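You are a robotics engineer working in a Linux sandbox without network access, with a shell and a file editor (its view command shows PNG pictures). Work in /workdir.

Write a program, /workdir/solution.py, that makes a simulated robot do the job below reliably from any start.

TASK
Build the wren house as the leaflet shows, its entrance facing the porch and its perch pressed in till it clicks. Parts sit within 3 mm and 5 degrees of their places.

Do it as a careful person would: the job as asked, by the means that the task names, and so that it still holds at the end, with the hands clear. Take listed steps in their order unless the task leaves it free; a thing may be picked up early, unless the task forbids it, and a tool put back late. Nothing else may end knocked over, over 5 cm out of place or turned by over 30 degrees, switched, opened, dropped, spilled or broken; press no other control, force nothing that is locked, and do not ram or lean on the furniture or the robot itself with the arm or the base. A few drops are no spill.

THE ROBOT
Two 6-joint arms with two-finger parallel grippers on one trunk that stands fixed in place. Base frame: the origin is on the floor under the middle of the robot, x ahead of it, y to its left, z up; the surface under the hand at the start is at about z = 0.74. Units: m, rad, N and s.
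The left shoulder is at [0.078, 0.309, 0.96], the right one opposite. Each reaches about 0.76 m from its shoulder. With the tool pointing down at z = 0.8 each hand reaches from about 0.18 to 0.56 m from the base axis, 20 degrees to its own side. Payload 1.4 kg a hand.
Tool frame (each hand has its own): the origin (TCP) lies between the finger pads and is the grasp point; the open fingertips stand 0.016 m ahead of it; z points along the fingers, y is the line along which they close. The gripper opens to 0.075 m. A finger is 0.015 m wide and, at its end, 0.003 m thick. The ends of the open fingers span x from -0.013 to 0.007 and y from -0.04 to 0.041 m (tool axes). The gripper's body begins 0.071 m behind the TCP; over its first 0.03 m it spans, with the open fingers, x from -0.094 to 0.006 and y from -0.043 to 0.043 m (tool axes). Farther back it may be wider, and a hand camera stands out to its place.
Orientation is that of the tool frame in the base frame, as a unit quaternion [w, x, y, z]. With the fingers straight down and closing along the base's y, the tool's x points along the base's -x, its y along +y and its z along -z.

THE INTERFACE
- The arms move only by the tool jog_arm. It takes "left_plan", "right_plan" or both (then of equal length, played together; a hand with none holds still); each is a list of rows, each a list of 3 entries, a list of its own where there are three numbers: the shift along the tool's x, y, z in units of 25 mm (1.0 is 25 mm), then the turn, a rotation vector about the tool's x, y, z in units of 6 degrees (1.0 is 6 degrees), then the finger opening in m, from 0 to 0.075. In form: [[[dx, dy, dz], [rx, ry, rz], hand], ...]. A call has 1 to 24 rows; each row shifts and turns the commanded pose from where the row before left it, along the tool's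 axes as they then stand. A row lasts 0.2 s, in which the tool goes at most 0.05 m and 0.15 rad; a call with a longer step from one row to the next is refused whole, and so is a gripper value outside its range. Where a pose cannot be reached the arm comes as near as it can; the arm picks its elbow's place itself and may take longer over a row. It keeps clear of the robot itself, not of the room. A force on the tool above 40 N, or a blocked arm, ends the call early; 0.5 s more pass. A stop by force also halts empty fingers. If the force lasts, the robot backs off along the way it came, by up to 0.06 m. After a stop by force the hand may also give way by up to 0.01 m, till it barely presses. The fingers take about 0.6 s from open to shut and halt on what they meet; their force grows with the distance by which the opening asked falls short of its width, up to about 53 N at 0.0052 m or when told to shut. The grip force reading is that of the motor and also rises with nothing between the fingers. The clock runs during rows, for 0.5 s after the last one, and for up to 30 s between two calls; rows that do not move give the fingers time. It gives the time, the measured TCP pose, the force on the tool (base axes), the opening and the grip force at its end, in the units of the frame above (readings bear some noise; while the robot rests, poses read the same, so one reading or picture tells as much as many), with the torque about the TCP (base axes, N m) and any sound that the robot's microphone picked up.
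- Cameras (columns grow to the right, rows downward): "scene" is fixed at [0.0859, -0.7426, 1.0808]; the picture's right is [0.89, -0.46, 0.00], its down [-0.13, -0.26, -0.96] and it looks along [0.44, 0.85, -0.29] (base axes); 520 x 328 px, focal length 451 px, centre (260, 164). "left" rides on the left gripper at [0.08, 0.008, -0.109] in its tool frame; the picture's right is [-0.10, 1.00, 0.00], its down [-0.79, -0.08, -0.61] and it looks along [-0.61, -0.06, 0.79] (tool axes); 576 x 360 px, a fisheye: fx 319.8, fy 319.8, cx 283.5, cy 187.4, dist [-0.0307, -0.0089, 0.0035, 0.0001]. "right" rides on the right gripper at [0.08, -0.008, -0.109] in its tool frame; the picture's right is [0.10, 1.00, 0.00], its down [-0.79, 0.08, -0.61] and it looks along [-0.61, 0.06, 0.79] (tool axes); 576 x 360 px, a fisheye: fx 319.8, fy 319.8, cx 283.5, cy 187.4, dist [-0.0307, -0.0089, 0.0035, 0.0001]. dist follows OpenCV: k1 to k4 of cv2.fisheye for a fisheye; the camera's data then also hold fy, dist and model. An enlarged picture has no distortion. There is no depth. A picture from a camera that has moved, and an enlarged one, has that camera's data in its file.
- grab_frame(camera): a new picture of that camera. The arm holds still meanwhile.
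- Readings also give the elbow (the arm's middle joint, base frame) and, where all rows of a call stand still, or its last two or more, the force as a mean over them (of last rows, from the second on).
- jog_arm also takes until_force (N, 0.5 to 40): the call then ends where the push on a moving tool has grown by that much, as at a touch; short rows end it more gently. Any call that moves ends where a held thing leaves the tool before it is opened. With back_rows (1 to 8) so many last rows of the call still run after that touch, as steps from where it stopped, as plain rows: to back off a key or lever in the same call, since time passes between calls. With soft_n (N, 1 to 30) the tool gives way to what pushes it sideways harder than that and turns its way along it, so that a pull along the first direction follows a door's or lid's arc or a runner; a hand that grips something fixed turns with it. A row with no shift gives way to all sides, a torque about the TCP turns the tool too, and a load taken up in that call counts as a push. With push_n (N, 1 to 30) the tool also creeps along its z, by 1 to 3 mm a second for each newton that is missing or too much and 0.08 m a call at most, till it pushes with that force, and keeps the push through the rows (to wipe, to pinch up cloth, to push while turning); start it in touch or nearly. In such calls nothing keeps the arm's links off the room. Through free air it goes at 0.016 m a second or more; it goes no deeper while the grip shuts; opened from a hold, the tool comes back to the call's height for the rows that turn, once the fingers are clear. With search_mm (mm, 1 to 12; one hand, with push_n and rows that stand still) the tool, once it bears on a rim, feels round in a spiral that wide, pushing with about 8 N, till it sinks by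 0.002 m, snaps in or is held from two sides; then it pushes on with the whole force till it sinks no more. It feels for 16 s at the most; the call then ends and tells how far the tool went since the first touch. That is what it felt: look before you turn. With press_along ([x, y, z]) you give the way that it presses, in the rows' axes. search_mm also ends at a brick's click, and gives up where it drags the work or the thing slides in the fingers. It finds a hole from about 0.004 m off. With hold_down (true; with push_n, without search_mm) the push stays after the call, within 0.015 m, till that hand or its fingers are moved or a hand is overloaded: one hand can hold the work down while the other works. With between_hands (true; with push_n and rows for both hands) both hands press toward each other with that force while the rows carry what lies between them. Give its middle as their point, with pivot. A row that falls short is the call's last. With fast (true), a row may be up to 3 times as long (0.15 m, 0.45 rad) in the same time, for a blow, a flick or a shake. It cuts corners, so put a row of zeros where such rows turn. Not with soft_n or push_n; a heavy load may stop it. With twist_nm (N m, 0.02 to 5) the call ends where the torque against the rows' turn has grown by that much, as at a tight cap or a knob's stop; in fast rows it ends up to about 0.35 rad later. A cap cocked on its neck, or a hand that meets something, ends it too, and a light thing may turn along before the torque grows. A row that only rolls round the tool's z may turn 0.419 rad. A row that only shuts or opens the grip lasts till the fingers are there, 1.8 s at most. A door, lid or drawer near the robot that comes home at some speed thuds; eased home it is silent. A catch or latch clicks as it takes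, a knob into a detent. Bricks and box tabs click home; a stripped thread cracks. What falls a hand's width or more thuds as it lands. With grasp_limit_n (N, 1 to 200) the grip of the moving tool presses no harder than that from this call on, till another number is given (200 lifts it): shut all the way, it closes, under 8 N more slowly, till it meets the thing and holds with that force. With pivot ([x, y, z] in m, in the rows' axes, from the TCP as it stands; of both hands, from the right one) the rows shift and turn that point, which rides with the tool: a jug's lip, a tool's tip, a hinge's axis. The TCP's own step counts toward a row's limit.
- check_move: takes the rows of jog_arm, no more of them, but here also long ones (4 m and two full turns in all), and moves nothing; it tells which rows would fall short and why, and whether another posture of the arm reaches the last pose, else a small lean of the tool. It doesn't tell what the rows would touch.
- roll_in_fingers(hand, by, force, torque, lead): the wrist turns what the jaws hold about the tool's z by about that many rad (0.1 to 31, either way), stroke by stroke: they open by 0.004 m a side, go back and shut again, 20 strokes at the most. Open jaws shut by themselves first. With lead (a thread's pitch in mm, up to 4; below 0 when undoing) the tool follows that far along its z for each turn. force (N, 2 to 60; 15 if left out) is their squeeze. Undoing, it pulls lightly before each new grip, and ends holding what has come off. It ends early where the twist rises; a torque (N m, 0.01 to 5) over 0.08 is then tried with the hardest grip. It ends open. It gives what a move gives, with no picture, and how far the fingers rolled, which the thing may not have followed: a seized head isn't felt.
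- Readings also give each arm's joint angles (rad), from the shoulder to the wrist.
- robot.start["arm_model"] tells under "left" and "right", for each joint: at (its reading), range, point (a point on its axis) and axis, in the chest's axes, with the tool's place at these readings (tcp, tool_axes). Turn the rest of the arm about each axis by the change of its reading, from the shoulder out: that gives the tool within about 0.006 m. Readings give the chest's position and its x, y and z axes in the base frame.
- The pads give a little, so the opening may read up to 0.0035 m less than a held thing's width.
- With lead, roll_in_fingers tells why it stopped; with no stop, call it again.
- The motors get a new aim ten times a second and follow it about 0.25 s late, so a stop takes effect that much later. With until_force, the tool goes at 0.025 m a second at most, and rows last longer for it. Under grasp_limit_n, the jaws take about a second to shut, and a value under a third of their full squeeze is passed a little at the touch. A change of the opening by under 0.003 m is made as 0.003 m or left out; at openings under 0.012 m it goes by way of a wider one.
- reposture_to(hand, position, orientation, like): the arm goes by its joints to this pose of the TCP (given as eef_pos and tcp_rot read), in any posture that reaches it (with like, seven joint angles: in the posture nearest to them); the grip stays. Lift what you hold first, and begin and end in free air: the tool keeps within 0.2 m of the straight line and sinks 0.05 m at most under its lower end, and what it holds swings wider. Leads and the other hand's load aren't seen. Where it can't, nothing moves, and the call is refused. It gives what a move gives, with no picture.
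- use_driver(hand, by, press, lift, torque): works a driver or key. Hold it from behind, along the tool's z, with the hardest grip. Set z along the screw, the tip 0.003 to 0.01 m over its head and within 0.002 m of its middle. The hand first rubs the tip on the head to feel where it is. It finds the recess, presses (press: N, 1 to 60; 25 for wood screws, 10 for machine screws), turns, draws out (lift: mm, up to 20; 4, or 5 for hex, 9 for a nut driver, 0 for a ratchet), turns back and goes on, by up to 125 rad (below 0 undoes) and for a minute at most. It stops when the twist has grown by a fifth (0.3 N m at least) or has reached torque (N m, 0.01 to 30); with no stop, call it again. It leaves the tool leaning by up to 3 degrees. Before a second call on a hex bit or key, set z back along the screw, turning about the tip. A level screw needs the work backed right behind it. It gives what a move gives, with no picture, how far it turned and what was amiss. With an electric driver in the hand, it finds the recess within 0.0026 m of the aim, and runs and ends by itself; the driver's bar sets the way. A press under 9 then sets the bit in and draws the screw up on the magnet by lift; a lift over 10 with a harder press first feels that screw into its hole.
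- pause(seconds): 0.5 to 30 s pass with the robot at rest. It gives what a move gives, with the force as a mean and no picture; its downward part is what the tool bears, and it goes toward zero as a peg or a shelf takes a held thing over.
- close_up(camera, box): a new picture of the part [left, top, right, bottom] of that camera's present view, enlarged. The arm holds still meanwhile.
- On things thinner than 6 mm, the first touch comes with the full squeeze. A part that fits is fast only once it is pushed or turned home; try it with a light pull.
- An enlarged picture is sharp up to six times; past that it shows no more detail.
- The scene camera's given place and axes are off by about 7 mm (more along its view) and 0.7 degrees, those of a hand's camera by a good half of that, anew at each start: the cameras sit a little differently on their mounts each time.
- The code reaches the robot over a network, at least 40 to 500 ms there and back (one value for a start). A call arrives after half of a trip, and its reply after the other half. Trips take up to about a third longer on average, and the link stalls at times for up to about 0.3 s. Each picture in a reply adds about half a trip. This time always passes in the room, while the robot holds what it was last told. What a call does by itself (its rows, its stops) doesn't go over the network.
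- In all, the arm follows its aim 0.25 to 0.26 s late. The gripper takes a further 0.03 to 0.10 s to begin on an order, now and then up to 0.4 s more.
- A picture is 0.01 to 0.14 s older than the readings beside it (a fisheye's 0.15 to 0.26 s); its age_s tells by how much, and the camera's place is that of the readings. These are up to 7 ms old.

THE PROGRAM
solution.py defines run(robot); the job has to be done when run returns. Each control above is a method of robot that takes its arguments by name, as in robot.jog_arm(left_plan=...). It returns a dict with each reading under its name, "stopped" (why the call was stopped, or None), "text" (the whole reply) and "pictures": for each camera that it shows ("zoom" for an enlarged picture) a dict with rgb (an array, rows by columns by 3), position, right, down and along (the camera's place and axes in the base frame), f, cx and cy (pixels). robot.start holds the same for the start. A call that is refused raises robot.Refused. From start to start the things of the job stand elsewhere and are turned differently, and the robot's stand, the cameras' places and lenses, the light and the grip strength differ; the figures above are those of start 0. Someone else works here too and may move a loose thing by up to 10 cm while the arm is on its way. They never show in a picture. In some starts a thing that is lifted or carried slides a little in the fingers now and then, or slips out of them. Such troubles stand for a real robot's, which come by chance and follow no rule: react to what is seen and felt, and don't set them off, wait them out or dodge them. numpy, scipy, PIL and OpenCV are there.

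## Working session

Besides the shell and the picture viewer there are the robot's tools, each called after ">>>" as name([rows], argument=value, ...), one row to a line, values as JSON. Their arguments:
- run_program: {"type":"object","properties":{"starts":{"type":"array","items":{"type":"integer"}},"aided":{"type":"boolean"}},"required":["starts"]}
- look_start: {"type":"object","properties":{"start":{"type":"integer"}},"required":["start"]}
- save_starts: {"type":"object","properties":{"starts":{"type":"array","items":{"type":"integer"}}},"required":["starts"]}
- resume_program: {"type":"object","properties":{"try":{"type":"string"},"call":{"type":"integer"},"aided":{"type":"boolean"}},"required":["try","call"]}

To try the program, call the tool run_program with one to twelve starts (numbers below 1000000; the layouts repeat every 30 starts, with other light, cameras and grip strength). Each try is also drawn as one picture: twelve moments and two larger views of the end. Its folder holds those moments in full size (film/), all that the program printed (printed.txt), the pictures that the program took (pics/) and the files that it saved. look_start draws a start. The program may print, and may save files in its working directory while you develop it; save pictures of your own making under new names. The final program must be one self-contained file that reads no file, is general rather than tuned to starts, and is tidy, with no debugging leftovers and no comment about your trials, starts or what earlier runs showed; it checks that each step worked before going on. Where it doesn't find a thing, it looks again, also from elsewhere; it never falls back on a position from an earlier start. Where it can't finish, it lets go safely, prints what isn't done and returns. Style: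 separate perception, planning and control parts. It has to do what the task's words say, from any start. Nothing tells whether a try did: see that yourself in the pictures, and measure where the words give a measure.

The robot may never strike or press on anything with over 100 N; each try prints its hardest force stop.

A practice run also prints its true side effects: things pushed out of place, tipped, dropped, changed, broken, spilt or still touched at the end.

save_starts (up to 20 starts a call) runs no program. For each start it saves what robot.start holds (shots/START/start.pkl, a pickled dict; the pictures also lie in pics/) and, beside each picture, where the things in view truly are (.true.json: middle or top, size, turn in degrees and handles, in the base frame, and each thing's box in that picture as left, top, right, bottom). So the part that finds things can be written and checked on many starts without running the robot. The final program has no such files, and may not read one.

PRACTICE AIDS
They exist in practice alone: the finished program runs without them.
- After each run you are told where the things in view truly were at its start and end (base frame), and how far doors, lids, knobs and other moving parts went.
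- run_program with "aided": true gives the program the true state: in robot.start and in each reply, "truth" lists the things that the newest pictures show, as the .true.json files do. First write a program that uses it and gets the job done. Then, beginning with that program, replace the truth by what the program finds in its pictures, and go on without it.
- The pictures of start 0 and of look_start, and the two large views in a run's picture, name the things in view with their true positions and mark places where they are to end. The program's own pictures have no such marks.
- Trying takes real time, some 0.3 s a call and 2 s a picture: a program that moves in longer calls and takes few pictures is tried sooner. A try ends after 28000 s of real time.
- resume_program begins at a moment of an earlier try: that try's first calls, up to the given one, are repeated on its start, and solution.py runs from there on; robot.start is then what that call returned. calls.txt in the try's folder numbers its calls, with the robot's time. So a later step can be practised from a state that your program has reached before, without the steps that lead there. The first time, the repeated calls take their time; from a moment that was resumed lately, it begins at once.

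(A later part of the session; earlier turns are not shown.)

```bash
cd /workdir; cat src/g_control.py; cat dev/hooks.py
```

```text
from f_plan import *

# ======================================================================================================================
# Control: the arms, the fingers and the cameras
# ======================================================================================================================

OPEN, SHUT = 0.075, 0.0
FINGER_BOX = [118, 60, 458, 330]
FINGERTIPS = np.array([(0, -15, 16), (0, 15, 16)]) * MM


def read_pose(reply, hand):
    w, x, y, z = reply[hand + "_tcp_rot"]
    return pose(Rotation.from_quat([x, y, z, w]).as_matrix(), reply[hand + "_eef_pos"])


class Drive:
    """The lost motion in an arm's joints: friction holds a motor back from its command, and play a link from its
    motor, whose angle is read."""

    FRICTION = np.radians([0.05, 0.17, 0.08, 0.23, 0.3, 0.22])
    PLAY = np.radians([0.15, 0.04, 0.01, 0.01, 0.04, 0.03])

    def __init__(self, reading):
        self.reading, self.drag, self.slack = reading, np.zeros(6), np.zeros(6)

    @property
    def angles(self):
        return self.reading - self.slack

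    def steps(self, path):
        """The steps of the command that take the links along a path of angles."""
        steps, lost = np.diff(np.vstack([self.angles, path]), axis=0), self.drag + self.slack
        for step in steps:
            more = (np.sign(step) * (self.FRICTION + self.PLAY) - lost) * np.minimum(np.abs(step) / np.radians(0.04), 1)
            lost += more
            step += more
        return steps

    def note(self, reading, steps=()):
        """Takes in a reading and the steps that the command has made since the last one."""
        motions = np.zeros((len(steps) + 1, 6))
        for motion, step in zip(motions, steps):
            drag = np.clip(self.drag + step, -self.FRICTION, self.FRICTION)
            motion[:], self.drag = step - (drag - self.drag), drag
        surplus, shares = reading - self.reading - motions.sum(0), np.abs(motions) + 1e-9
        for motion in motions + surplus * shares / shares.sum(0):
            self.slack = np.clip(self.slack + motion, -self.PLAY, self.PLAY)
        self.reading, self.drag = reading, np.clip(self.drag - surplus / 2, -self.FRICTION, self.FRICTION)


class Control:
    """Talks to the robot and passes its readings on to the scene. The poses that it is given are true ones."""

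    def __init__(self, robot):
        self.robot, start = robot, robot.start
        self.mounts = {hand: inv(read_pose(start, hand)) @ camera_of(start["pictures"][hand]) for hand in HANDS}
        lenses = {hand: View(start["pictures"][hand], (0, 0), hand, None, OPEN) for hand in HANDS}
        self.scene = Scene({hand: Kinematics(start, hand) for hand in HANDS}, self.mounts, lenses)
        self.first_pictures = {hand: [start["pictures"][hand]] for hand in HANDS}
        self.casts, self.clicked = {}, False
        self.openings = {hand: float(np.clip(start[hand + "_finger_gap"], SHUT, OPEN)) for hand in HANDS}
        self.drives = {hand: Drive(self.scene.arms[hand].inverse(read_pose(start, hand))[0]) for hand in HANDS}
        self._note(start, {})

    def _note(self, reply, steps):
        self.reply = reply
        self._listen(reply)
        for hand, drive in self.drives.items():
            drive.note(self.scene.arms[hand].inverse(read_pose(reply, hand))[0], steps.get(hand, ()))
            if reply.get("stopped"):
                drive.drag[:] = 0
            self.scene.arm_moved(hand, drive.angles)
            self.scene.gap[hand] = max(reply[hand + "_finger_gap"], 0.0)

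    def _listen(self, reply):
        self.clicked = self.clicked or bool(re.search("heard:.*(snap|click)", reply.get("text", "")))

    def jog(self, commands, **options):
        """One call, which takes each named hand's command from the first of its joint angles through the others."""
        plans = {}
        for hand, angles in commands.items():
            tools = self.scene.arms[hand].forward(angles)
            twists = np.array([twist_of(step) for step in inv(tools[:-1]) @ tools[1:]]).round(7)
            plans[hand + "_plan"] = [[(x[:3] / 0.025).tolist(), (x[3:] / np.radians(6)).tolist(), self.openings[hand]]
                                     for x in twists]
        try:
            reply = self.robot.jog_arm(**plans, **options)
        except self.robot.Refused as refusal:
            raise Setback(f"a move was refused: {refusal}")
        steps = {hand: np.diff(angles, axis=0) for hand, angles in commands.items()}
        self._note(reply, {} if reply["stopped"] else steps)
        self._check_loads()
        return not reply["stopped"]

    def _play(self, hand, path, **options):
        """Takes an arm along a path of joint angles, one set for each row; tells whether it ran through."""
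        drive = self.drives[hand]
        steps = drive.steps(path)
        return all(self.jog({hand: np.cumsum(np.vstack([drive.reading, steps[first:first + 24]]), axis=0)}, **options)
                   for first in range(0, len(steps), 24))

    def _check_loads(self):
        for hand in HANDS:
            load = self.scene.load(hand)
            if load is not None and self.openings[hand] == SHUT and self.scene.gap[hand] < 0.003:
                self.scene.drop(load)
                raise Setback(f"the {load.shape.name} slipped out of the fingers")

    def follow(self, hand, way):
        """Goes along a route, easing into and out of each of its legs."""
        arm, path = self.scene.arms[hand], []
        longest = np.array([0.03 if self.scene.load(hand) else 0.04, 0.13])
        for a, b in zip(way, way[1:]):
            tools = arm.forward(np.linspace(a, b, 13))
            steps = np.array([twist_of(step) for step in inv(tools[:-1]) @ tools[1:]]).reshape(-1, 2, 3)
            rows = 12 * (np.linalg.norm(steps, axis=2) / longest).max()
            count = np.arange(1, int(np.ceil(rows)) + 3)
            shares = np.minimum(np.minimum(count, count[::-1]), 3)
            path += list(a + np.cumsum(shares)[:, None] / shares.sum() * (b - a))
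        if not self._play(hand, path + path[-1:]):
            raise Setback(f"the {hand} arm was stopped on its way: {self.reply['stopped']}")

    def line(self, hand, tools, step):
        """Joint readings on straight lines through these poses of a tool, at most step apart."""
        now = self.scene.tool(hand)
        poses = []
        for T in tools:
            poses += list(between(now, T, int(max(travel(now, T) / step, apart(now, T)[1] / 6)) + 1))
            now = T
        if self.scene.margin(hand, np.array(poses)).min() < 0.3:
            raise Setback("a straight move is out of reach")
        return self.scene.angles(hand, np.array(poses))

    def move(self, hand, *tools, step=0.012, **options):
        """Goes straight to one pose after another; tells whether nothing stopped it."""
        path = list(self.line(hand, tools, step))
        return self._play(hand, path + path[-1:], **options)

    def settle(self, hand, tool, miss, tolerance):
        """Goes straight to a pose and corrects till miss() is within the tolerance, or nearly so after some tries,
        or till the hand bears on something."""
        for count in range(10):
            if not self.move(hand, tool) or "out of reach" in self.reply["text"]:
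                raise Setback(f"the {hand} hand does not get to where it should")
            bearing = count > 0 and np.linalg.norm(self.reply[hand + "_force"]) > 6
            if bearing or miss() < tolerance * (1 + count ** 2 / 30):
                break

    def fingers(self, hand, opening):
        opening = float(min(opening, OPEN))
        if opening != self.openings[hand]:
            self.openings[hand] = opening
            self._play(hand, [self.scene.q[hand]])

    def box_round(self, hand, points):
        """The part of a hand's picture that shows these points, or None if that is most of it."""
        lens = self.scene.lenses[hand]
        pixels = lens.project(apply(inv(self.scene.tool(hand) @ self.scene.mounts[hand]), points))
        half = np.maximum((pixels.max(0) - pixels.min(0)).max() / 2 + 30, 90)
        if 2 * half > lens.size[1] - 20:
            return None
        middle = np.clip((pixels.max(0) + pixels.min(0)) / 2, half, lens.size - half)
        return [int(v) for v in np.r_[middle - half, middle + half]]

    def look(self, hand, box=None):
        """A view from a hand's camera, whole or of that box."""
        reply = self.robot.grab_frame(camera=hand) if box is None else self.robot.close_up(camera=hand, box=box)
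        self._listen(reply)
        picture = reply["pictures"][hand if box is None else "zoom"]
        if len(self.first_pictures[hand]) < 4:
            self.first_pictures[hand].append(picture)
            self.casts[hand] = colour_cast(self.first_pictures[hand])
        self.drives[hand].note(self.scene.arms[hand].inverse(camera_of(picture) @ inv(self.mounts[hand]))[0])
        self.scene.arm_moved(hand, self.drives[hand].angles)
        return View(picture, self.casts[hand], hand, self.scene.q[hand], self.scene.gap[hand])


class Squeeze:
    """Hands that push by the softness of their joints, each at a point of its tool's frame and in a direction."""

    def __init__(self, control, pushes):
        self.control, self.scene, self.pushes = control, control.scene, pushes
        self.starts = {hand: self.scene.tool(hand) for hand in pushes}
        self.commands = {hand: self.scene.q[hand] for hand in pushes}

    def _jog(self, commands):
        self.commands.update({hand: angles[-1] for hand, angles in commands.items()})
        if not self.control.jog(commands):
            self.commands = {hand: self.scene.q[hand] for hand in self.pushes}
            if not self.control.clicked:
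                raise Setback(f"a push was stopped: {self.control.reply['stopped']}")

    def ground(self, hand):
        """How far a hand has gone in its direction."""
        point, direction = self.pushes[hand]
        return (apply(self.scene.tool(hand), point) - apply(self.starts[hand], point)) @ direction

    def to(self, newtons):
        """Goes smoothly over to this force. A soft hand strays sideways as it gains ground, so each is led back to the
        line that it began on."""
        commands = {}
        for hand, (point, direction) in self.pushes.items():
            rest = self.scene.angles(hand, pose(None, self.ground(hand) * direction) @ self.starts[hand])
            command = rest + self.scene.arms[hand].give(rest, point, newtons * direction)
            commands[hand] = self.commands[hand] + np.outer([0, 0.25, 0.5, 0.75, 1, 1], command - self.commands[hand])
        self._jog(commands)

    def stir(self, hand, offsets):
        """Keeps up the force while one hand is led through these offsets, which begin and end with none."""
        angles = self.scene.angles(hand, np.array([pose(None, offset) @ self.scene.tool(hand) for offset in offsets]))
        angles += self.commands[hand] - angles[0]
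        for first in range(0, len(angles) - 1, 24):
            self._jog({hand: angles[first:first + 25]})
"""Development hooks: log calls, draw fits."""
import sys,time,pickle,traceback,cv2,numpy as np,os
def wrap(G):
    run0=G['run']; np.set_printoptions(precision=1,suppress=True,linewidth=220)
    def run(robot):
        out=sys.stdout; log=open('log.txt','w',buffering=1); sys.stdout=log; os.makedirs('v',exist_ok=True)
        S={'n':0,'b':None,'calls':0}; MM=1e-3
        def md(x): return np.r_[x[:3]*1e3,np.degrees(x[3:])]
        def nm(a):
            if isinstance(a,G['Thing']): return a.shape.name
            if isinstance(a,G['Shape']): return a.name
            if isinstance(a,str): return a
            if isinstance(a,G['Grip']): return 'grip%s'%md(G['twist_of'](a.tool))
            return ''
        def trace(cls,name):
            f=getattr(cls,name,None)
            if f is None: return
            def g(self,*a,**k):
                S['b']=self; print('%6.1f #%d %s %s'%(self.control.reply['time'],S['calls'],name.upper(),' '.join(nm(x) for x in a)))
                if name in('fetch','deliver','lay_floor','find') and G.get('STOP_AT') and G['STOP_AT'](name,a): raise KeyboardInterrupt
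                return f(self,*a,**k)
            setattr(cls,name,g)
        for n,f in list(vars(G['Builder']).items()):
            if callable(f) and n in('survey','find','take','release','lay_down','regrip','hand_over','nudge','set_aside','lay_floor','fetch','deliver','insert','press','push','check','watch','withdraw','finish'): trace(G['Builder'],n)
        depth=G['Fitting'].depth
        def _depth(self):
            d=depth(self); print('   => depth %.1f of %.0f offsets'%(d,self.guided),(self.offsets()*1e3).ravel()); return d
        G['Fitting'].depth=_depth
        attach=G['Scene'].attach
        def _attach(self,part,place):
            print('   => placed',part.shape.name,min((md(G['twist_of'](G['inv'](self.where(self.house)@place@l)@self.where(part))) for l in G['LIKE_TURNS'][part.shape]),key=lambda x:abs(x).sum())); attach(self,part,place)
        G['Scene'].attach=_attach
        note=G['Control']._note
        def _note(self,r,steps):
            q0=dict(self.scene.q); note(self,r,steps); S['calls']+=1
            extra=[l for l in r['text'].split('\n') if not l.startswith(('left_','right_','time','chest','left joints','right joints'))]
            for h in G['HANDS']:
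                if h in S.get('hands',()):
                    T=self.scene.tool(h); e=md(G['twist_of'](G['inv'](self.scene.tool(h,S['goal'][h]))@T))
                    print('       %s p%s lag%s F%s gap %.1f %s'%(h[0],T[:3,3]*1e3,e,np.array(r.get(h+'_mean force',r[h+'_force'])),self.scene.gap[h]*1e3,S.get('opt') or ''),(r['stopped'] or '')[:70],' / '.join(e for e in extra if not e.startswith('stopped')))
        G['Control']._note=_note
        jog=G['Control'].jog
        def _jog(self,commands,**k):
            S['hands']=list(commands); S['opt']='U' if k else ''
            if len(commands)>1: S['goal']={h:self.scene.q[h] for h in commands}
            return jog(self,commands,**k)
        G['Control'].jog=_jog
        play=G['Control']._play
        def _play(self,hand,path,**k):
            S['goal']={hand:np.array(path[-1])}
            return play(self,hand,path,**k)
        G['Control']._play=_play
        weigh=G['Scene']._accept
        def _accept(self,hand,thing,fit):
            S['odd']=-1 if thing.missing else self._weigh(hand,thing,fit)[1]; return weigh(self,hand,thing,fit)
        G['Scene']._accept=_accept
        look=G['Control'].look
        def _look(self,hand,box=None):
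            v=look(self,hand,box); v.cast=self.casts[hand]; v.gap=self.scene.gap[hand]; S['n']+=1; S['calls']+=1; v.n=S['n']; v.im=np.clip(v.rgb,0,255).astype(np.uint8).copy(); cv2.imwrite('v/%03d.jpg'%v.n,v.im[...,::-1]); return v
        G['Control'].look=_look
        def draw(f):
            for o in f.outlines:
                v=o.view; miss,w,_=o.match(f.pose,0); px=v.project(G['apply'](o.to_camera@f.pose,o.points))
                for p,m,ww,c in zip(px,miss,w,o.crease):
                    ok=abs(m)<1.3 and ww>0.03
                    if ok or not c: cv2.circle(v.im,tuple(np.round(np.clip(p,-9e3,9e3)*16).astype(int).tolist()),12,(0,255,0) if ok else (255,0,255),-1,cv2.LINE_AA,4)
                cv2.imwrite('v/%03d.jpg'%v.n,v.im[...,::-1])
        fit0=G['Scene']._fit
        def _fit(self,*a,**k):
            f=fit0(self,*a,**k); S.setdefault('fits',[]).append(f); return f
        G['Scene']._fit=_fit
        def seen(name):
            f0=getattr(G['Scene'],name)
            def g(self,views,thing,*a,**k):
                root=self.root(thing); S['fits']=[]; h=views[0].hand; miss=root.missing
                if name=='sight' and miss: return None
                before=None if root.local is None else G['inv'](self.tool(h,views[0].q))@self.where(root)
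                if os.path.exists('/workdir/dev/KEEP') and S['n']>10:
                    pickle.dump(dict(name=name,views=[{k:getattr(v,k) for k in('n','hand','q','cast','gap')} for v in views],state=dump(self),thing=self.things.index(thing)),open('v/%03d_%s_%d.pkl'%(views[0].n,name,self.things.index(thing)),'wb'))
                f=f0(self,views,thing,*a,**k); best=f or max(S['fits'],key=lambda f:f.merit,default=None)
                d='' if f is None or before is None else md(G['twist_of'](G['inv'](before)@G['inv'](self.tool(h,views[0].q))@self.where(root)))
                if best is not None and (f or name=='sight'): draw(best)
                if best is not None and (best.count>25 or f): print('         v%03d%s %s %s %s %.2f/%d'%(f.outlines[0].view.n if f else views[0].n,(f.outlines[0].view if f else views[0]).hand[0],name,root.shape.name,'ok' if f else 'FAIL',best.share,best.count),d,'s%.0f'%S.get('odd',0) if f else '')
                return f
            setattr(G['Scene'],name,g)
        def dump(sc):
            return dict(errors=sc.errors,cov=sc.covariance,q=sc.q,gap=sc.gap,mounts=sc.mounts,things=[(t.on if not isinstance(t.on,G['Thing']) else sc.things.index(t.on),t.local,t.missing) for t in sc.things],fallen=[t.fallen for t in sc.things])
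        for n in('sight','search','search_wide'): seen(n)
        ff=G['Scene'].find_fingers
        def find_fingers(self,v):
            m=self.mounts[v.hand]; r=ff(self,v); print('         v%03d fingers'%v.n,r,md(G['twist_of'](G['inv'](m)@self.mounts[v.hand]))); return r
        G['Scene'].find_fingers=find_fingers
        def say(*a,**k):
            print('!!',*a,**k); print(*a,file=out,**k)
        G['print']=say
        def attempt(self,action,*a):
            try: action(*a)
            except G['Setback'] as e: self.setback=e; say(e); return False
            return True
        G['Builder'].attempt=attempt
        if os.path.exists('/workdir/dev/DROP'):
            import json
            conf=json.load(open('/workdir/dev/DROP')); rng=np.random.default_rng(abs(hash(os.path.basename(os.getcwd())))%2**32); done=set(); follow=G['Control'].follow
            def _follow(self,hand,way):
                load=self.scene.load(hand)
                if load is not None and id(load) not in done and self.scene.load(G['OTHER'][hand]) is None:
                    done.add(id(load))
                    if rng.random()<conf.get(load.shape.name,0):
                        u=rng.uniform(0.15,1)*(len(way)-1); k=int(u); follow(self,hand,np.vstack([way[:k+1],way[k]+(u-k)*(way[k+1]-way[k])]))
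                        print('   => DROP',load.shape.name,self.scene.where(load)[:3,3]*1e3); self.fingers(hand,self.scene.gap[hand]+0.012); self._play(hand,[self.scene.q[hand]]*6); self.fingers(hand,0.0)
                follow(self,hand,way)
            G['Control'].follow=_follow
        pickle.dump(robot.start,open('start.pkl','wb'))
        t0=time.process_time()
        try: run0(robot)
        except KeyboardInterrupt: pass
        except Exception: traceback.print_exc(file=log); print(traceback.format_exc()[-300:],file=out)
        if S['b']:
            sc=S['b'].scene; pickle.dump(dump(sc),open('end.pkl','wb'))
            print('errors',{h:np.degrees(sc.errors[h][:12]) for h in sc.errors},'cpu',time.process_time()-t0)
        sys.stdout=out
    return run
```

```bash
cd /workdir; cat dev/s.py; python dev/s.py 049 0 | head -80
```

```text
"""python s.py RUN [level]: short digest of the logs of a run."""
import sys,glob,re
lv=int(sys.argv[2]) if len(sys.argv)>2 else 0
for d in sorted(glob.glob('/workdir/runs/'+sys.argv[1]+'*')):
    L=[re.sub(' +',' ',l.strip()).replace('[ ','[').replace(' ]',']').replace('-0.]','0]').replace('-0. ','0 ').replace('. ',' ') for l in open(d+'/log.txt')]
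    out=[]; tries=0
    for l in L:
        if l.startswith('=> depth'):
            tries+=1
            if lv: out.append('\n  '+l)
        elif l.startswith('=> placed'):
            v=[abs(float(x)) for x in l[l.index('[')+1:-1].split()]
            out.append(('\n  '+l) if lv else ' %s%s(%.1f,%.1f)'%(l.split()[2][:3],'' if tries==1 else 'x%d'%tries,max(v[:3]),max(v[3:]))); tries=0
        elif l.startswith('!!'): out.append('\n  '+last+' '+l+'\n  ')
        elif 'Error' in l: out.append('\n  '+l)
        elif 'HAND_OVER' in l: out.append(' handover')
        elif 'SET_ASIDE' in l: out.append(' aside')
        elif 'LAY_DOWN' in l: out.append(' laydown')
        elif 'heard' in l and l[0]!='l' or 'heard' in l and 'snap' not in l: out.append(' <'+l[l.index('heard')+7:]+'>')
        elif lv>1 and l.startswith('v') and not 'rack' in l: out.append('\n    '+l)
        elif lv and re.search('INSERT|WATCH|CHECK|PRESS|TAKE',l): out.append('\n '+l[:40])
        if re.match(r'[\d.]+ #',l): last=' '.join(l.split()[:3])
    print(d.split('/')[-1],''.join(out).rstrip(),'|',last)
049_start283  pla(0.5,0.1) wal(0.6,0.3) wal(0.2,0.4) ent(0.9,0.2) roo(0.7,0.4) laydown roo(1.5,0.1) rid(0.5,0.1) <snap> perx2(2.1,0.3) | 495.8 #305 WITHDRAW
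049_start302  pla(0.6,0.1) wal(0.4,0.2) wal(0.5,0.2) entx2(0.2,0.2) roo(0.8,0.4)
  296.4 #174 WITHDRAW !! the roof panel slipped out of the fingers
  
  320.1 #186 DELIVER !! the roof panel slipped out of the fingers
   laydown roox2(1.5,0.2)
  449.6 #260 WITHDRAW !! the ridge beam slipped out of the fingers
  
  452.6 #264 TAKE !! the ridge beam is not seen where it should be
   rid(0.4,0.1) <snap> perx2(2.5,0.6) | 616.7 #361 WITHDRAW
049_start303  pla(0.9,0.2) wal(0.6,0.3) walx2(0.2,0.0) ent(0.5,0.1) roo(0.6,0.3) roo(1.1,0.2) rid(0.6,0.1) laydown <snap> perx2(1.0,0.4) | 443.9 #318 WITHDRAW
049_start306  pla(0.4,0.3) wal(0.4,0.2) wal(0.5,0.3) entx2(0.7,0.1) roo(0.7,0.0) roo(1.2,0.1) rid(1.0,0.1) laydown <snap> perx2(1.1,0.5) | 446.8 #303 WITHDRAW
049_start308  pla(0.7,0.1) wal(0.8,0.3) wal(0.3,0.1) ent(0.3,0.4) roo(1.2,0.2) roo(1.4,0.2) rid(0.8,0.2) laydown
  367.4 #238 TAKE !! the perch is not seen where it should be
   laydown <snap> perx2(1.1,0.3) | 517.0 #328 WITHDRAW
049_start310  pla(1.1,0.4) wal(0.3,0.3) walx6(0.1,0.3) ent(0.7,0.1) roo(1.1,0.3) roo(0.9,0.1) rid(0.2,0.2)
  345.1 #256 TAKE !! the perch is not seen where it should be
  
  378.9 #277 TAKE !! the perch is not seen where it should be
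  
  396.9 #282 FIND !! the perch is not to be found
   laydown <snap> perx2(0.3,1.0) | 631.1 #407 WITHDRAW
049_start311  pla(0.4,0.2) walx2(0.3,0.1) wal(0.5,0.2) ent(0.5,0.2) roo(1.1,0.2) roo(1.0,0.3) rid(0.6,0.3) laydown <snap> perx2(1.0,0.5) | 490.6 #320 WITHDRAW
049_start314  pla(0.7,0.4) wal(0.9,0.2) wal(0.4,0.2) ent(0.5,0.1) roo(1.1,0.2) roo(1.9,0.3) rid(0.5,0.4) <snap> perx2(2.0,0.6) | 445.8 #295 WITHDRAW
049_start319  pla(0.7,0.1) walx2(0.5,0.2) wal(0.5,0.2) ent(0.1,0.3) roo(0.5,0.3) roo(1.4,0.5) rid(0.6,0.1) <snap> perx2(1.1,0.7) | 406.9 #266 WITHDRAW
049_start322  pla(0.8,0.2) wal(0.3,0.2) wal(0.5,0.2) ent(0.4,0.2) roo(0.7,0.4) roo(1.5,0.3)
  314.2 #191 TAKE !! the ridge beam is not seen where it should be
   rid(0.4,0.4) <snap> perx2(0.5,1.0) | 444.7 #277 WITHDRAW
049_start325  pla(0.4,0.1) wal(0.3,0.3) wal(0.5,0.3) ent(0.2,0.1) roo(0.6,0.1) roo(1.1,0.1) rid(1.0,0.2)
  372.3 #213 TAKE !! the perch is not seen where it should be
   laydown <snap> perx2(0.4,0.2) | 510.4 #293 WITHDRAW
049_start327  pla(0.3,0.3) wal(0.5,0.1) wal(0.2,0.3) ent(0.3,0.4)
  266.2 #158 DELIVER !! the roof panel slipped out of the fingers
   roo(0.5,0.1) roo(1.5,0.1) rid(0.4,0.3) laydown <snap> perx2(1.2,0.2) | 500.9 #320 WITHDRAW
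```

```bash
cd /workdir; awk '/^ *3[3-9][0-9]\.[0-9] #/{p=1} p' runs/049_start310/log.txt | grep -v "^       [lr] p" | sed -n 1,140p | cut -c1-170
```

```text
 330.2 #242 WATCH right ridge beam
         v073r sight floor ok 0.87/686 [-0.8 -1.2  1.6 -0.  -0.1 -0.2] s13
         v073r sight ridge beam ok 0.89/141 [-0.1  1.1 -0.2  0.4 -0.4 -0. ] s3
         v074l sight floor ok 0.67/152 [ 0.1  0.1  0.1 -0.  -0.   0. ] s2
         v074l sight ridge beam ok 0.98/153 [ 0.1 -0.7  0.1 -0.3 -0.   0.1] s2
 337.8 #247 INSERT  
         v075r sight floor ok 0.88/623 [-0.1 -0.2  0.3 -0.  -0.1 -0. ] s2
         v075r sight ridge beam ok 0.88/138 [-0.   1.   0.3  0.3 -0.1  0. ] s2
         v076l sight floor ok 0.61/158 [ 0.   0.5 -0.1  0.   0.   0. ] s6
         v076l sight ridge beam ok 0.98/152 [ 0.  -0.5  0.1 -0.1 -0.   0. ] s5
   => depth 14.2 of 14 offsets [ 1.  -0.4 -0.2  1.  -0.4 -0.2]
 342.6 #252 RELEASE ridge beam
 343.5 #253 WITHDRAW left
 345.1 #254 CHECK ridge beam  
         v077r sight floor ok 0.86/523 [ 0.2 -0.3  0.3 -0.  -0.1 -0. ] s1
         v077r sight ridge beam ok 0.89/162 [ 0.2 -0.3 -0.4  0.3 -0.2 -0. ] s0
         v078l sight floor ok 0.63/194 [ 0.7  0.1  0.4 -0.1 -0.1 -0. ] s4
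         v078l sight ridge beam ok 1.00/143 [-0.7  0.2 -0.1 -0.1  0.1  0. ] s5
   => placed ridge beam [-0.2 -0.2 -0.2  0.2 -0.1 -0. ]
 345.1 #256 FETCH perch
 345.1 #256 TAKE perch grip[-23.6   0.   11.4 170.7  -0.   57.1]
!! the perch is not seen where it should be
 357.1 #261 WITHDRAW left
 357.1 #261 WITHDRAW right
 358.4 #262 FIND perch
         v080r sight tray ok 0.94/174 [-0.5  4.2 -0.   0.2 -0.  -0.1] s6
         v081r sight floor ok 0.99/166 [ 0.4  0.3  0.5  0.  -0.1  0.1] s1
         v081r sight tray ok 0.93/231 [-0.2 -1.5 -0.8 -0.2  0.1 -0. ] s3
         v081r search perch FAIL 0.38/39  
         v082r sight floor ok 0.97/241 [ 0.7  1.3  1.1  0.1 -0.1  0.1] s3
         v082r sight tray ok 0.92/205 [ 0.8 -0.3  0.2 -0.1 -0.1 -0. ] s6
         v083r sight floor ok 0.96/522 [ 0.4  1.3  0.2 -0.1 -0.1  0.1] s5
         v083r sight tray ok 1.00/34 [ 0.1 -0.4 -0.1 -0.  -0.  -0. ] s1
         v084r sight tray ok 0.94/231 [-0.3 -0.4 -0.3 -0.1  0.   0.1] s0
         v085r sight floor ok 1.00/30 [ 1.4 -2.2 -0.4 -0.2 -0.1 -0.2] s4
         v085r sight tray ok 0.96/245 [-0.3 -0.2 -0.  -0.1  0.   0.1] s3
         v085r search perch FAIL 0.64/94  
         v086r sight floor ok 0.95/407 [ 0.1  0.5  0.7  0.  -0.1  0.1] s1
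         v086r sight rack ok 1.00/33 [-0.  -0.4 -0.1 -0.  -0.   0. ] s1
         v086r sight tray ok 1.00/85 [-0.2 -0.4 -0.2 -0.1  0.  -0. ] s1
         v086r search perch ok 0.77/91 [192.5  63.1  -0.   -0.    0.   19.9] s-1
         v087r sight perch ok 0.75/88 [ 0.1  0.2  0.   0.  -0.  -0. ] s0
 378.9 #277 FETCH perch
 378.9 #277 TAKE perch grip[-22.8   0.   11.8 173.   -0.   49.6]
!! the perch is not seen where it should be
 395.6 #281 WITHDRAW left
 396.9 #282 WITHDRAW right
 396.9 #282 FIND perch
         v089l sight floor ok 0.93/67 [-0.6 -0.2 -1.1 -0.1  0.1  0.1] s2
         v089l sight tray ok 1.00/27 [ 2.9  0.5  1.5  0.1 -0.2 -0.1] s8
         v090l sight tray ok 0.93/174 [ 3.3  1.7  2.7  0.3 -0.4 -0.1] s8
         v091l sight floor ok 0.97/87 [-0.2 -0.4  0.  -0.1 -0.   0.1] s2
         v091l sight tray ok 0.76/78 [ 0.4  0.1  0.7  0.  -0.1  0. ] s1
         v092l sight tray ok 0.93/205 [ 1.9  1.   2.1  0.2 -0.3 -0.1] s4
         v093l sight floor ok 0.81/396 [ 0.6 -1.1  0.5 -0.2 -0.1  0.2] s4
         v093l sight rack ok 1.00/58 [-0.2 -0.1  0.2  0.   0.   0. ] s1
         v093l sight tray ok 0.97/97 [-0.   0.3  0.2  0.  -0.   0. ] s0
         v093l search perch ok 0.72/87 [-240.1   15.2    0.     0.     0.   164.7] s-1
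         v094l sight perch FAIL 0.53/54  
         v095l sight floor ok 0.96/511 [-0.4 -0.8  0.1 -0.1  0.  -0. ] s3
         v095l sight tray ok 0.92/206 [-0.1 -0.4 -0.5 -0.   0.1 -0.1] s2
         v096l sight floor ok 0.95/262 [-1.7 -1.  -0.4 -0.2  0.2 -0. ] s6
         v096l sight rack ok 0.95/56 [-0.3 -0.4  0.1 -0.   0.   0. ] s1
         v096l sight tray ok 0.97/150 [ 0.1 -0.6 -0.4  0.   0.  -0.1] s4
         v096l search perch ok 0.74/97 [-137.4  -25.1   15.9  -27.1 -167.2   -4.7] s-1
         v097l sight perch FAIL 0.43/57  
         v098l sight floor ok 0.95/660 [ 0.1 -2.3  0.  -0.4 -0.   0. ] s4
         v098l sight tray ok 1.00/91 [-0.2 -0.1 -0.3 -0.   0.  -0. ] s1
         v099r sight floor ok 0.95/519 [-2.8  0.6 -3.1  0.   0.4  0. ] s9
         v099r sight tray ok 1.00/99 [-0.3 -0.4 -0.4 -0.   0.  -0. ] s6
         v100l sight floor ok 0.93/594 [ 1.  -0.8  0.7 -0.2 -0.1  0.1] s4
         v100l sight rack ok 0.94/32 [ 0.1  0.  -0.1 -0.  -0.  -0. ] s0
         v100l sight tray ok 0.97/193 [-0.1  0.2 -0.  -0.  -0.   0. ] s1
         v100l search perch FAIL 1.00/34  
         v101l sight tray ok 0.95/233 [ 1.8 -0.2  0.6 -0.  -0.2 -0.1] s2
         v102l sight floor ok 0.98/658 [ 0.8 -0.6  0.6 -0.1 -0.1  0.1] s4
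         v102l sight rack ok 0.98/56 [ 0.1 -0.3 -0.2 -0.  -0.   0. ] s1
         v102l sight tray ok 0.94/259 [ 0.1  0.2  0.1 -0.  -0.   0. ] s1
         v103l sight floor ok 0.97/575 [ 1.2 -0.7  0.5 -0.2 -0.2  0.2] s4
         v103l sight rack ok 0.98/47 [-0.1 -0.5 -0.2 -0.  -0.   0.1] s1
         v103l sight tray ok 1.00/44 [ 0.  -0.1 -0.1 -0.   0.  -0. ] s0
         v104l sight floor ok 0.86/371 [-0.6 -0.5  0.1 -0.   0.  -0. ] s2
         v104l sight rack ok 0.89/68 [ 0.5  0.  -0.4 -0.  -0.1 -0. ] s3
         v104l sight tray ok 1.00/71 [ 0.1 -0.1  0.2  0.  -0.  -0. ] s1
         v105l sight floor ok 0.94/579 [ 0.7 -1.6  0.7 -0.3 -0.1  0. ] s2
         v105l sight rack ok 0.91/71 [-0.2 -0.3  0.3  0.   0.   0. ] s3
         v105l sight tray ok 1.00/81 [ 0.1 -0.1 -0.1 -0.   0.  -0. ] s0
!! the perch is not to be found
 482.4 #316 WITHDRAW left
 482.4 #316 WITHDRAW right
 482.4 #316 FIND perch
         v106l sight floor ok 0.92/269 [ 0.2 -0.4  0.4 -0.1 -0.   0.1] s2
         v106l sight tray ok 0.94/205 [ 0.3 -0.3  0.2 -0.  -0.1 -0.1] s2
         v107l sight floor ok 0.89/267 [ 0.1 -1.5  0.5 -0.2 -0.  -0. ] s3
         v107l sight tray ok 0.93/193 [-0.  -0.3 -0.2 -0.   0.  -0.1] s1
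         v108l sight floor ok 0.80/465 [ 0.2 -0.7  0.5 -0.1 -0.1 -0.1] s3
         v108l sight tray ok 0.96/192 [ 0.1 -0.3 -0.1  0.   0.  -0. ] s1
         v108l search perch ok 0.73/110 [  69.8 -106.1    0.1    0.    -0.   -19.8] s-1
         v109l sight perch FAIL 0.61/79  
         v110l sight tray ok 0.87/158 [ 2.1  0.9  1.8  0.2 -0.3 -0.1] s3
         v111l sight floor ok 0.93/311 [ 0.3  0.2  0.1 -0.1 -0.   0.1] s1
         v111l sight tray ok 1.00/93 [-0.   0.1  0.   0.   0.   0. ] s0
         v112l sight floor ok 0.82/393 [-0.7 -1.3  0.8 -0.1  0.  -0.2] s5
         v112l sight rack ok 0.94/32 [ 0.3  0.  -0.1 -0.  -0.  -0. ] s1
         v113l sight floor ok 0.91/490 [ 0.1 -1.4  0.2 -0.2 -0.  -0.1] s3
         v113l sight tray ok 0.97/187 [-0.1 -0.2 -0.3 -0.   0.  -0. ] s1
         v114l sight floor ok 0.90/509 [ 0.7 -0.2 -0.  -0.  -0.1  0.1] s3
         v114l sight rack ok 1.00/70 [-0.1 -0.3 -0.1 -0.  -0.   0. ] s1
         v114l sight tray ok 1.00/79 [-0.  -0.2 -0.2 -0.   0.  -0. ] s1
         v115l sight floor ok 0.97/583 [ 0.2 -1.7  0.2 -0.3 -0.   0. ] s3
         v115l sight rack ok 0.96/48 [-0.  -0.2 -0.1 -0.  -0.   0. ] s0
         v115l sight tray ok 1.00/48 [ 0.  -0.1 -0.1 -0.   0.  -0. ] s0
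         v116r sight floor ok 0.94/491 [-1.1  0.3 -0.7  0.1  0.2 -0. ] s2
         v116r sight rack ok 0.82/33 [ 0.   0.1  0.   0.   0.  -0. ] s0
         v116r sight tray ok 0.92/255 [-0.9 -0.4  0.4  0.  -0.  -0. ] s17
         v116r search perch ok 0.90/98 [-342.   -67.6    9.1   51.6   39.4   67.2] s-1
         v117r sight perch ok 0.97/143 [-0.8 -0.6  1.3  0.  -1.6 -0.9] s10
 529.3 #339 FETCH perch
 529.3 #339 TAKE perch grip[-29.   10.    5.8 120.   -0.   -0. ]
         v118r sight perch ok 0.99/145 [ 2.2  0.7 -1.2  0.1  0.3  0.6] s6
         v119r sight perch ok 0.98/135 [ 0.9 -0.1 -0.3  0.  -0.   0.2] s2
 553.4 #346 WITHDRAW right
 554.9 #347 DELIVER perch
 554.9 #347 REGRIP perch
         v120r sight perch ok 1.00/124 [ 2.1 -0.4  0.  -0.   0.1 -0.2] s2
 554.9 #348 LAY_DOWN perch  
         v121r sight tray ok 0.85/194 [-0.9 -1.4 -0.1 -0.1  0.1  0.3] s9
 563.0 #352 RELEASE perch
 563.9 #353 WITHDRAW right
         v122r sight perch ok 1.00/150 [ 0.3  0.5 -0.4  0.4 -0.2 -0.1] s0
 565.3 #355 FETCH perch
 565.3 #355 TAKE perch grip[-22.8  10.2   5.9 116.3  19.3  33.4]
         v123r sight perch ok 1.00/135 [-0.5 -1.3  1.   0.   0.1 -0.1] s3
         v124r sight perch ok 0.99/132 [ 0.  -0.2  0.2  0.1 -0.   0.2] s1
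 575.6 #365 WITHDRAW right
 577.0 #366 DELIVER perch
         v125r sight floor ok 0.89/273 [-0.5  1.3 -0.5  0.1  0.2 -0.1] s14
         v126r sight floor ok 0.98/127 [-0.1  0.  -0.  -0.   0.  -0.2] s0
         v126r sight perch ok 0.99/81 [ 1.4  0.6  0.8 -0.1 -0.5  0.2] s1
 585.2 #370 WATCH left perch
```

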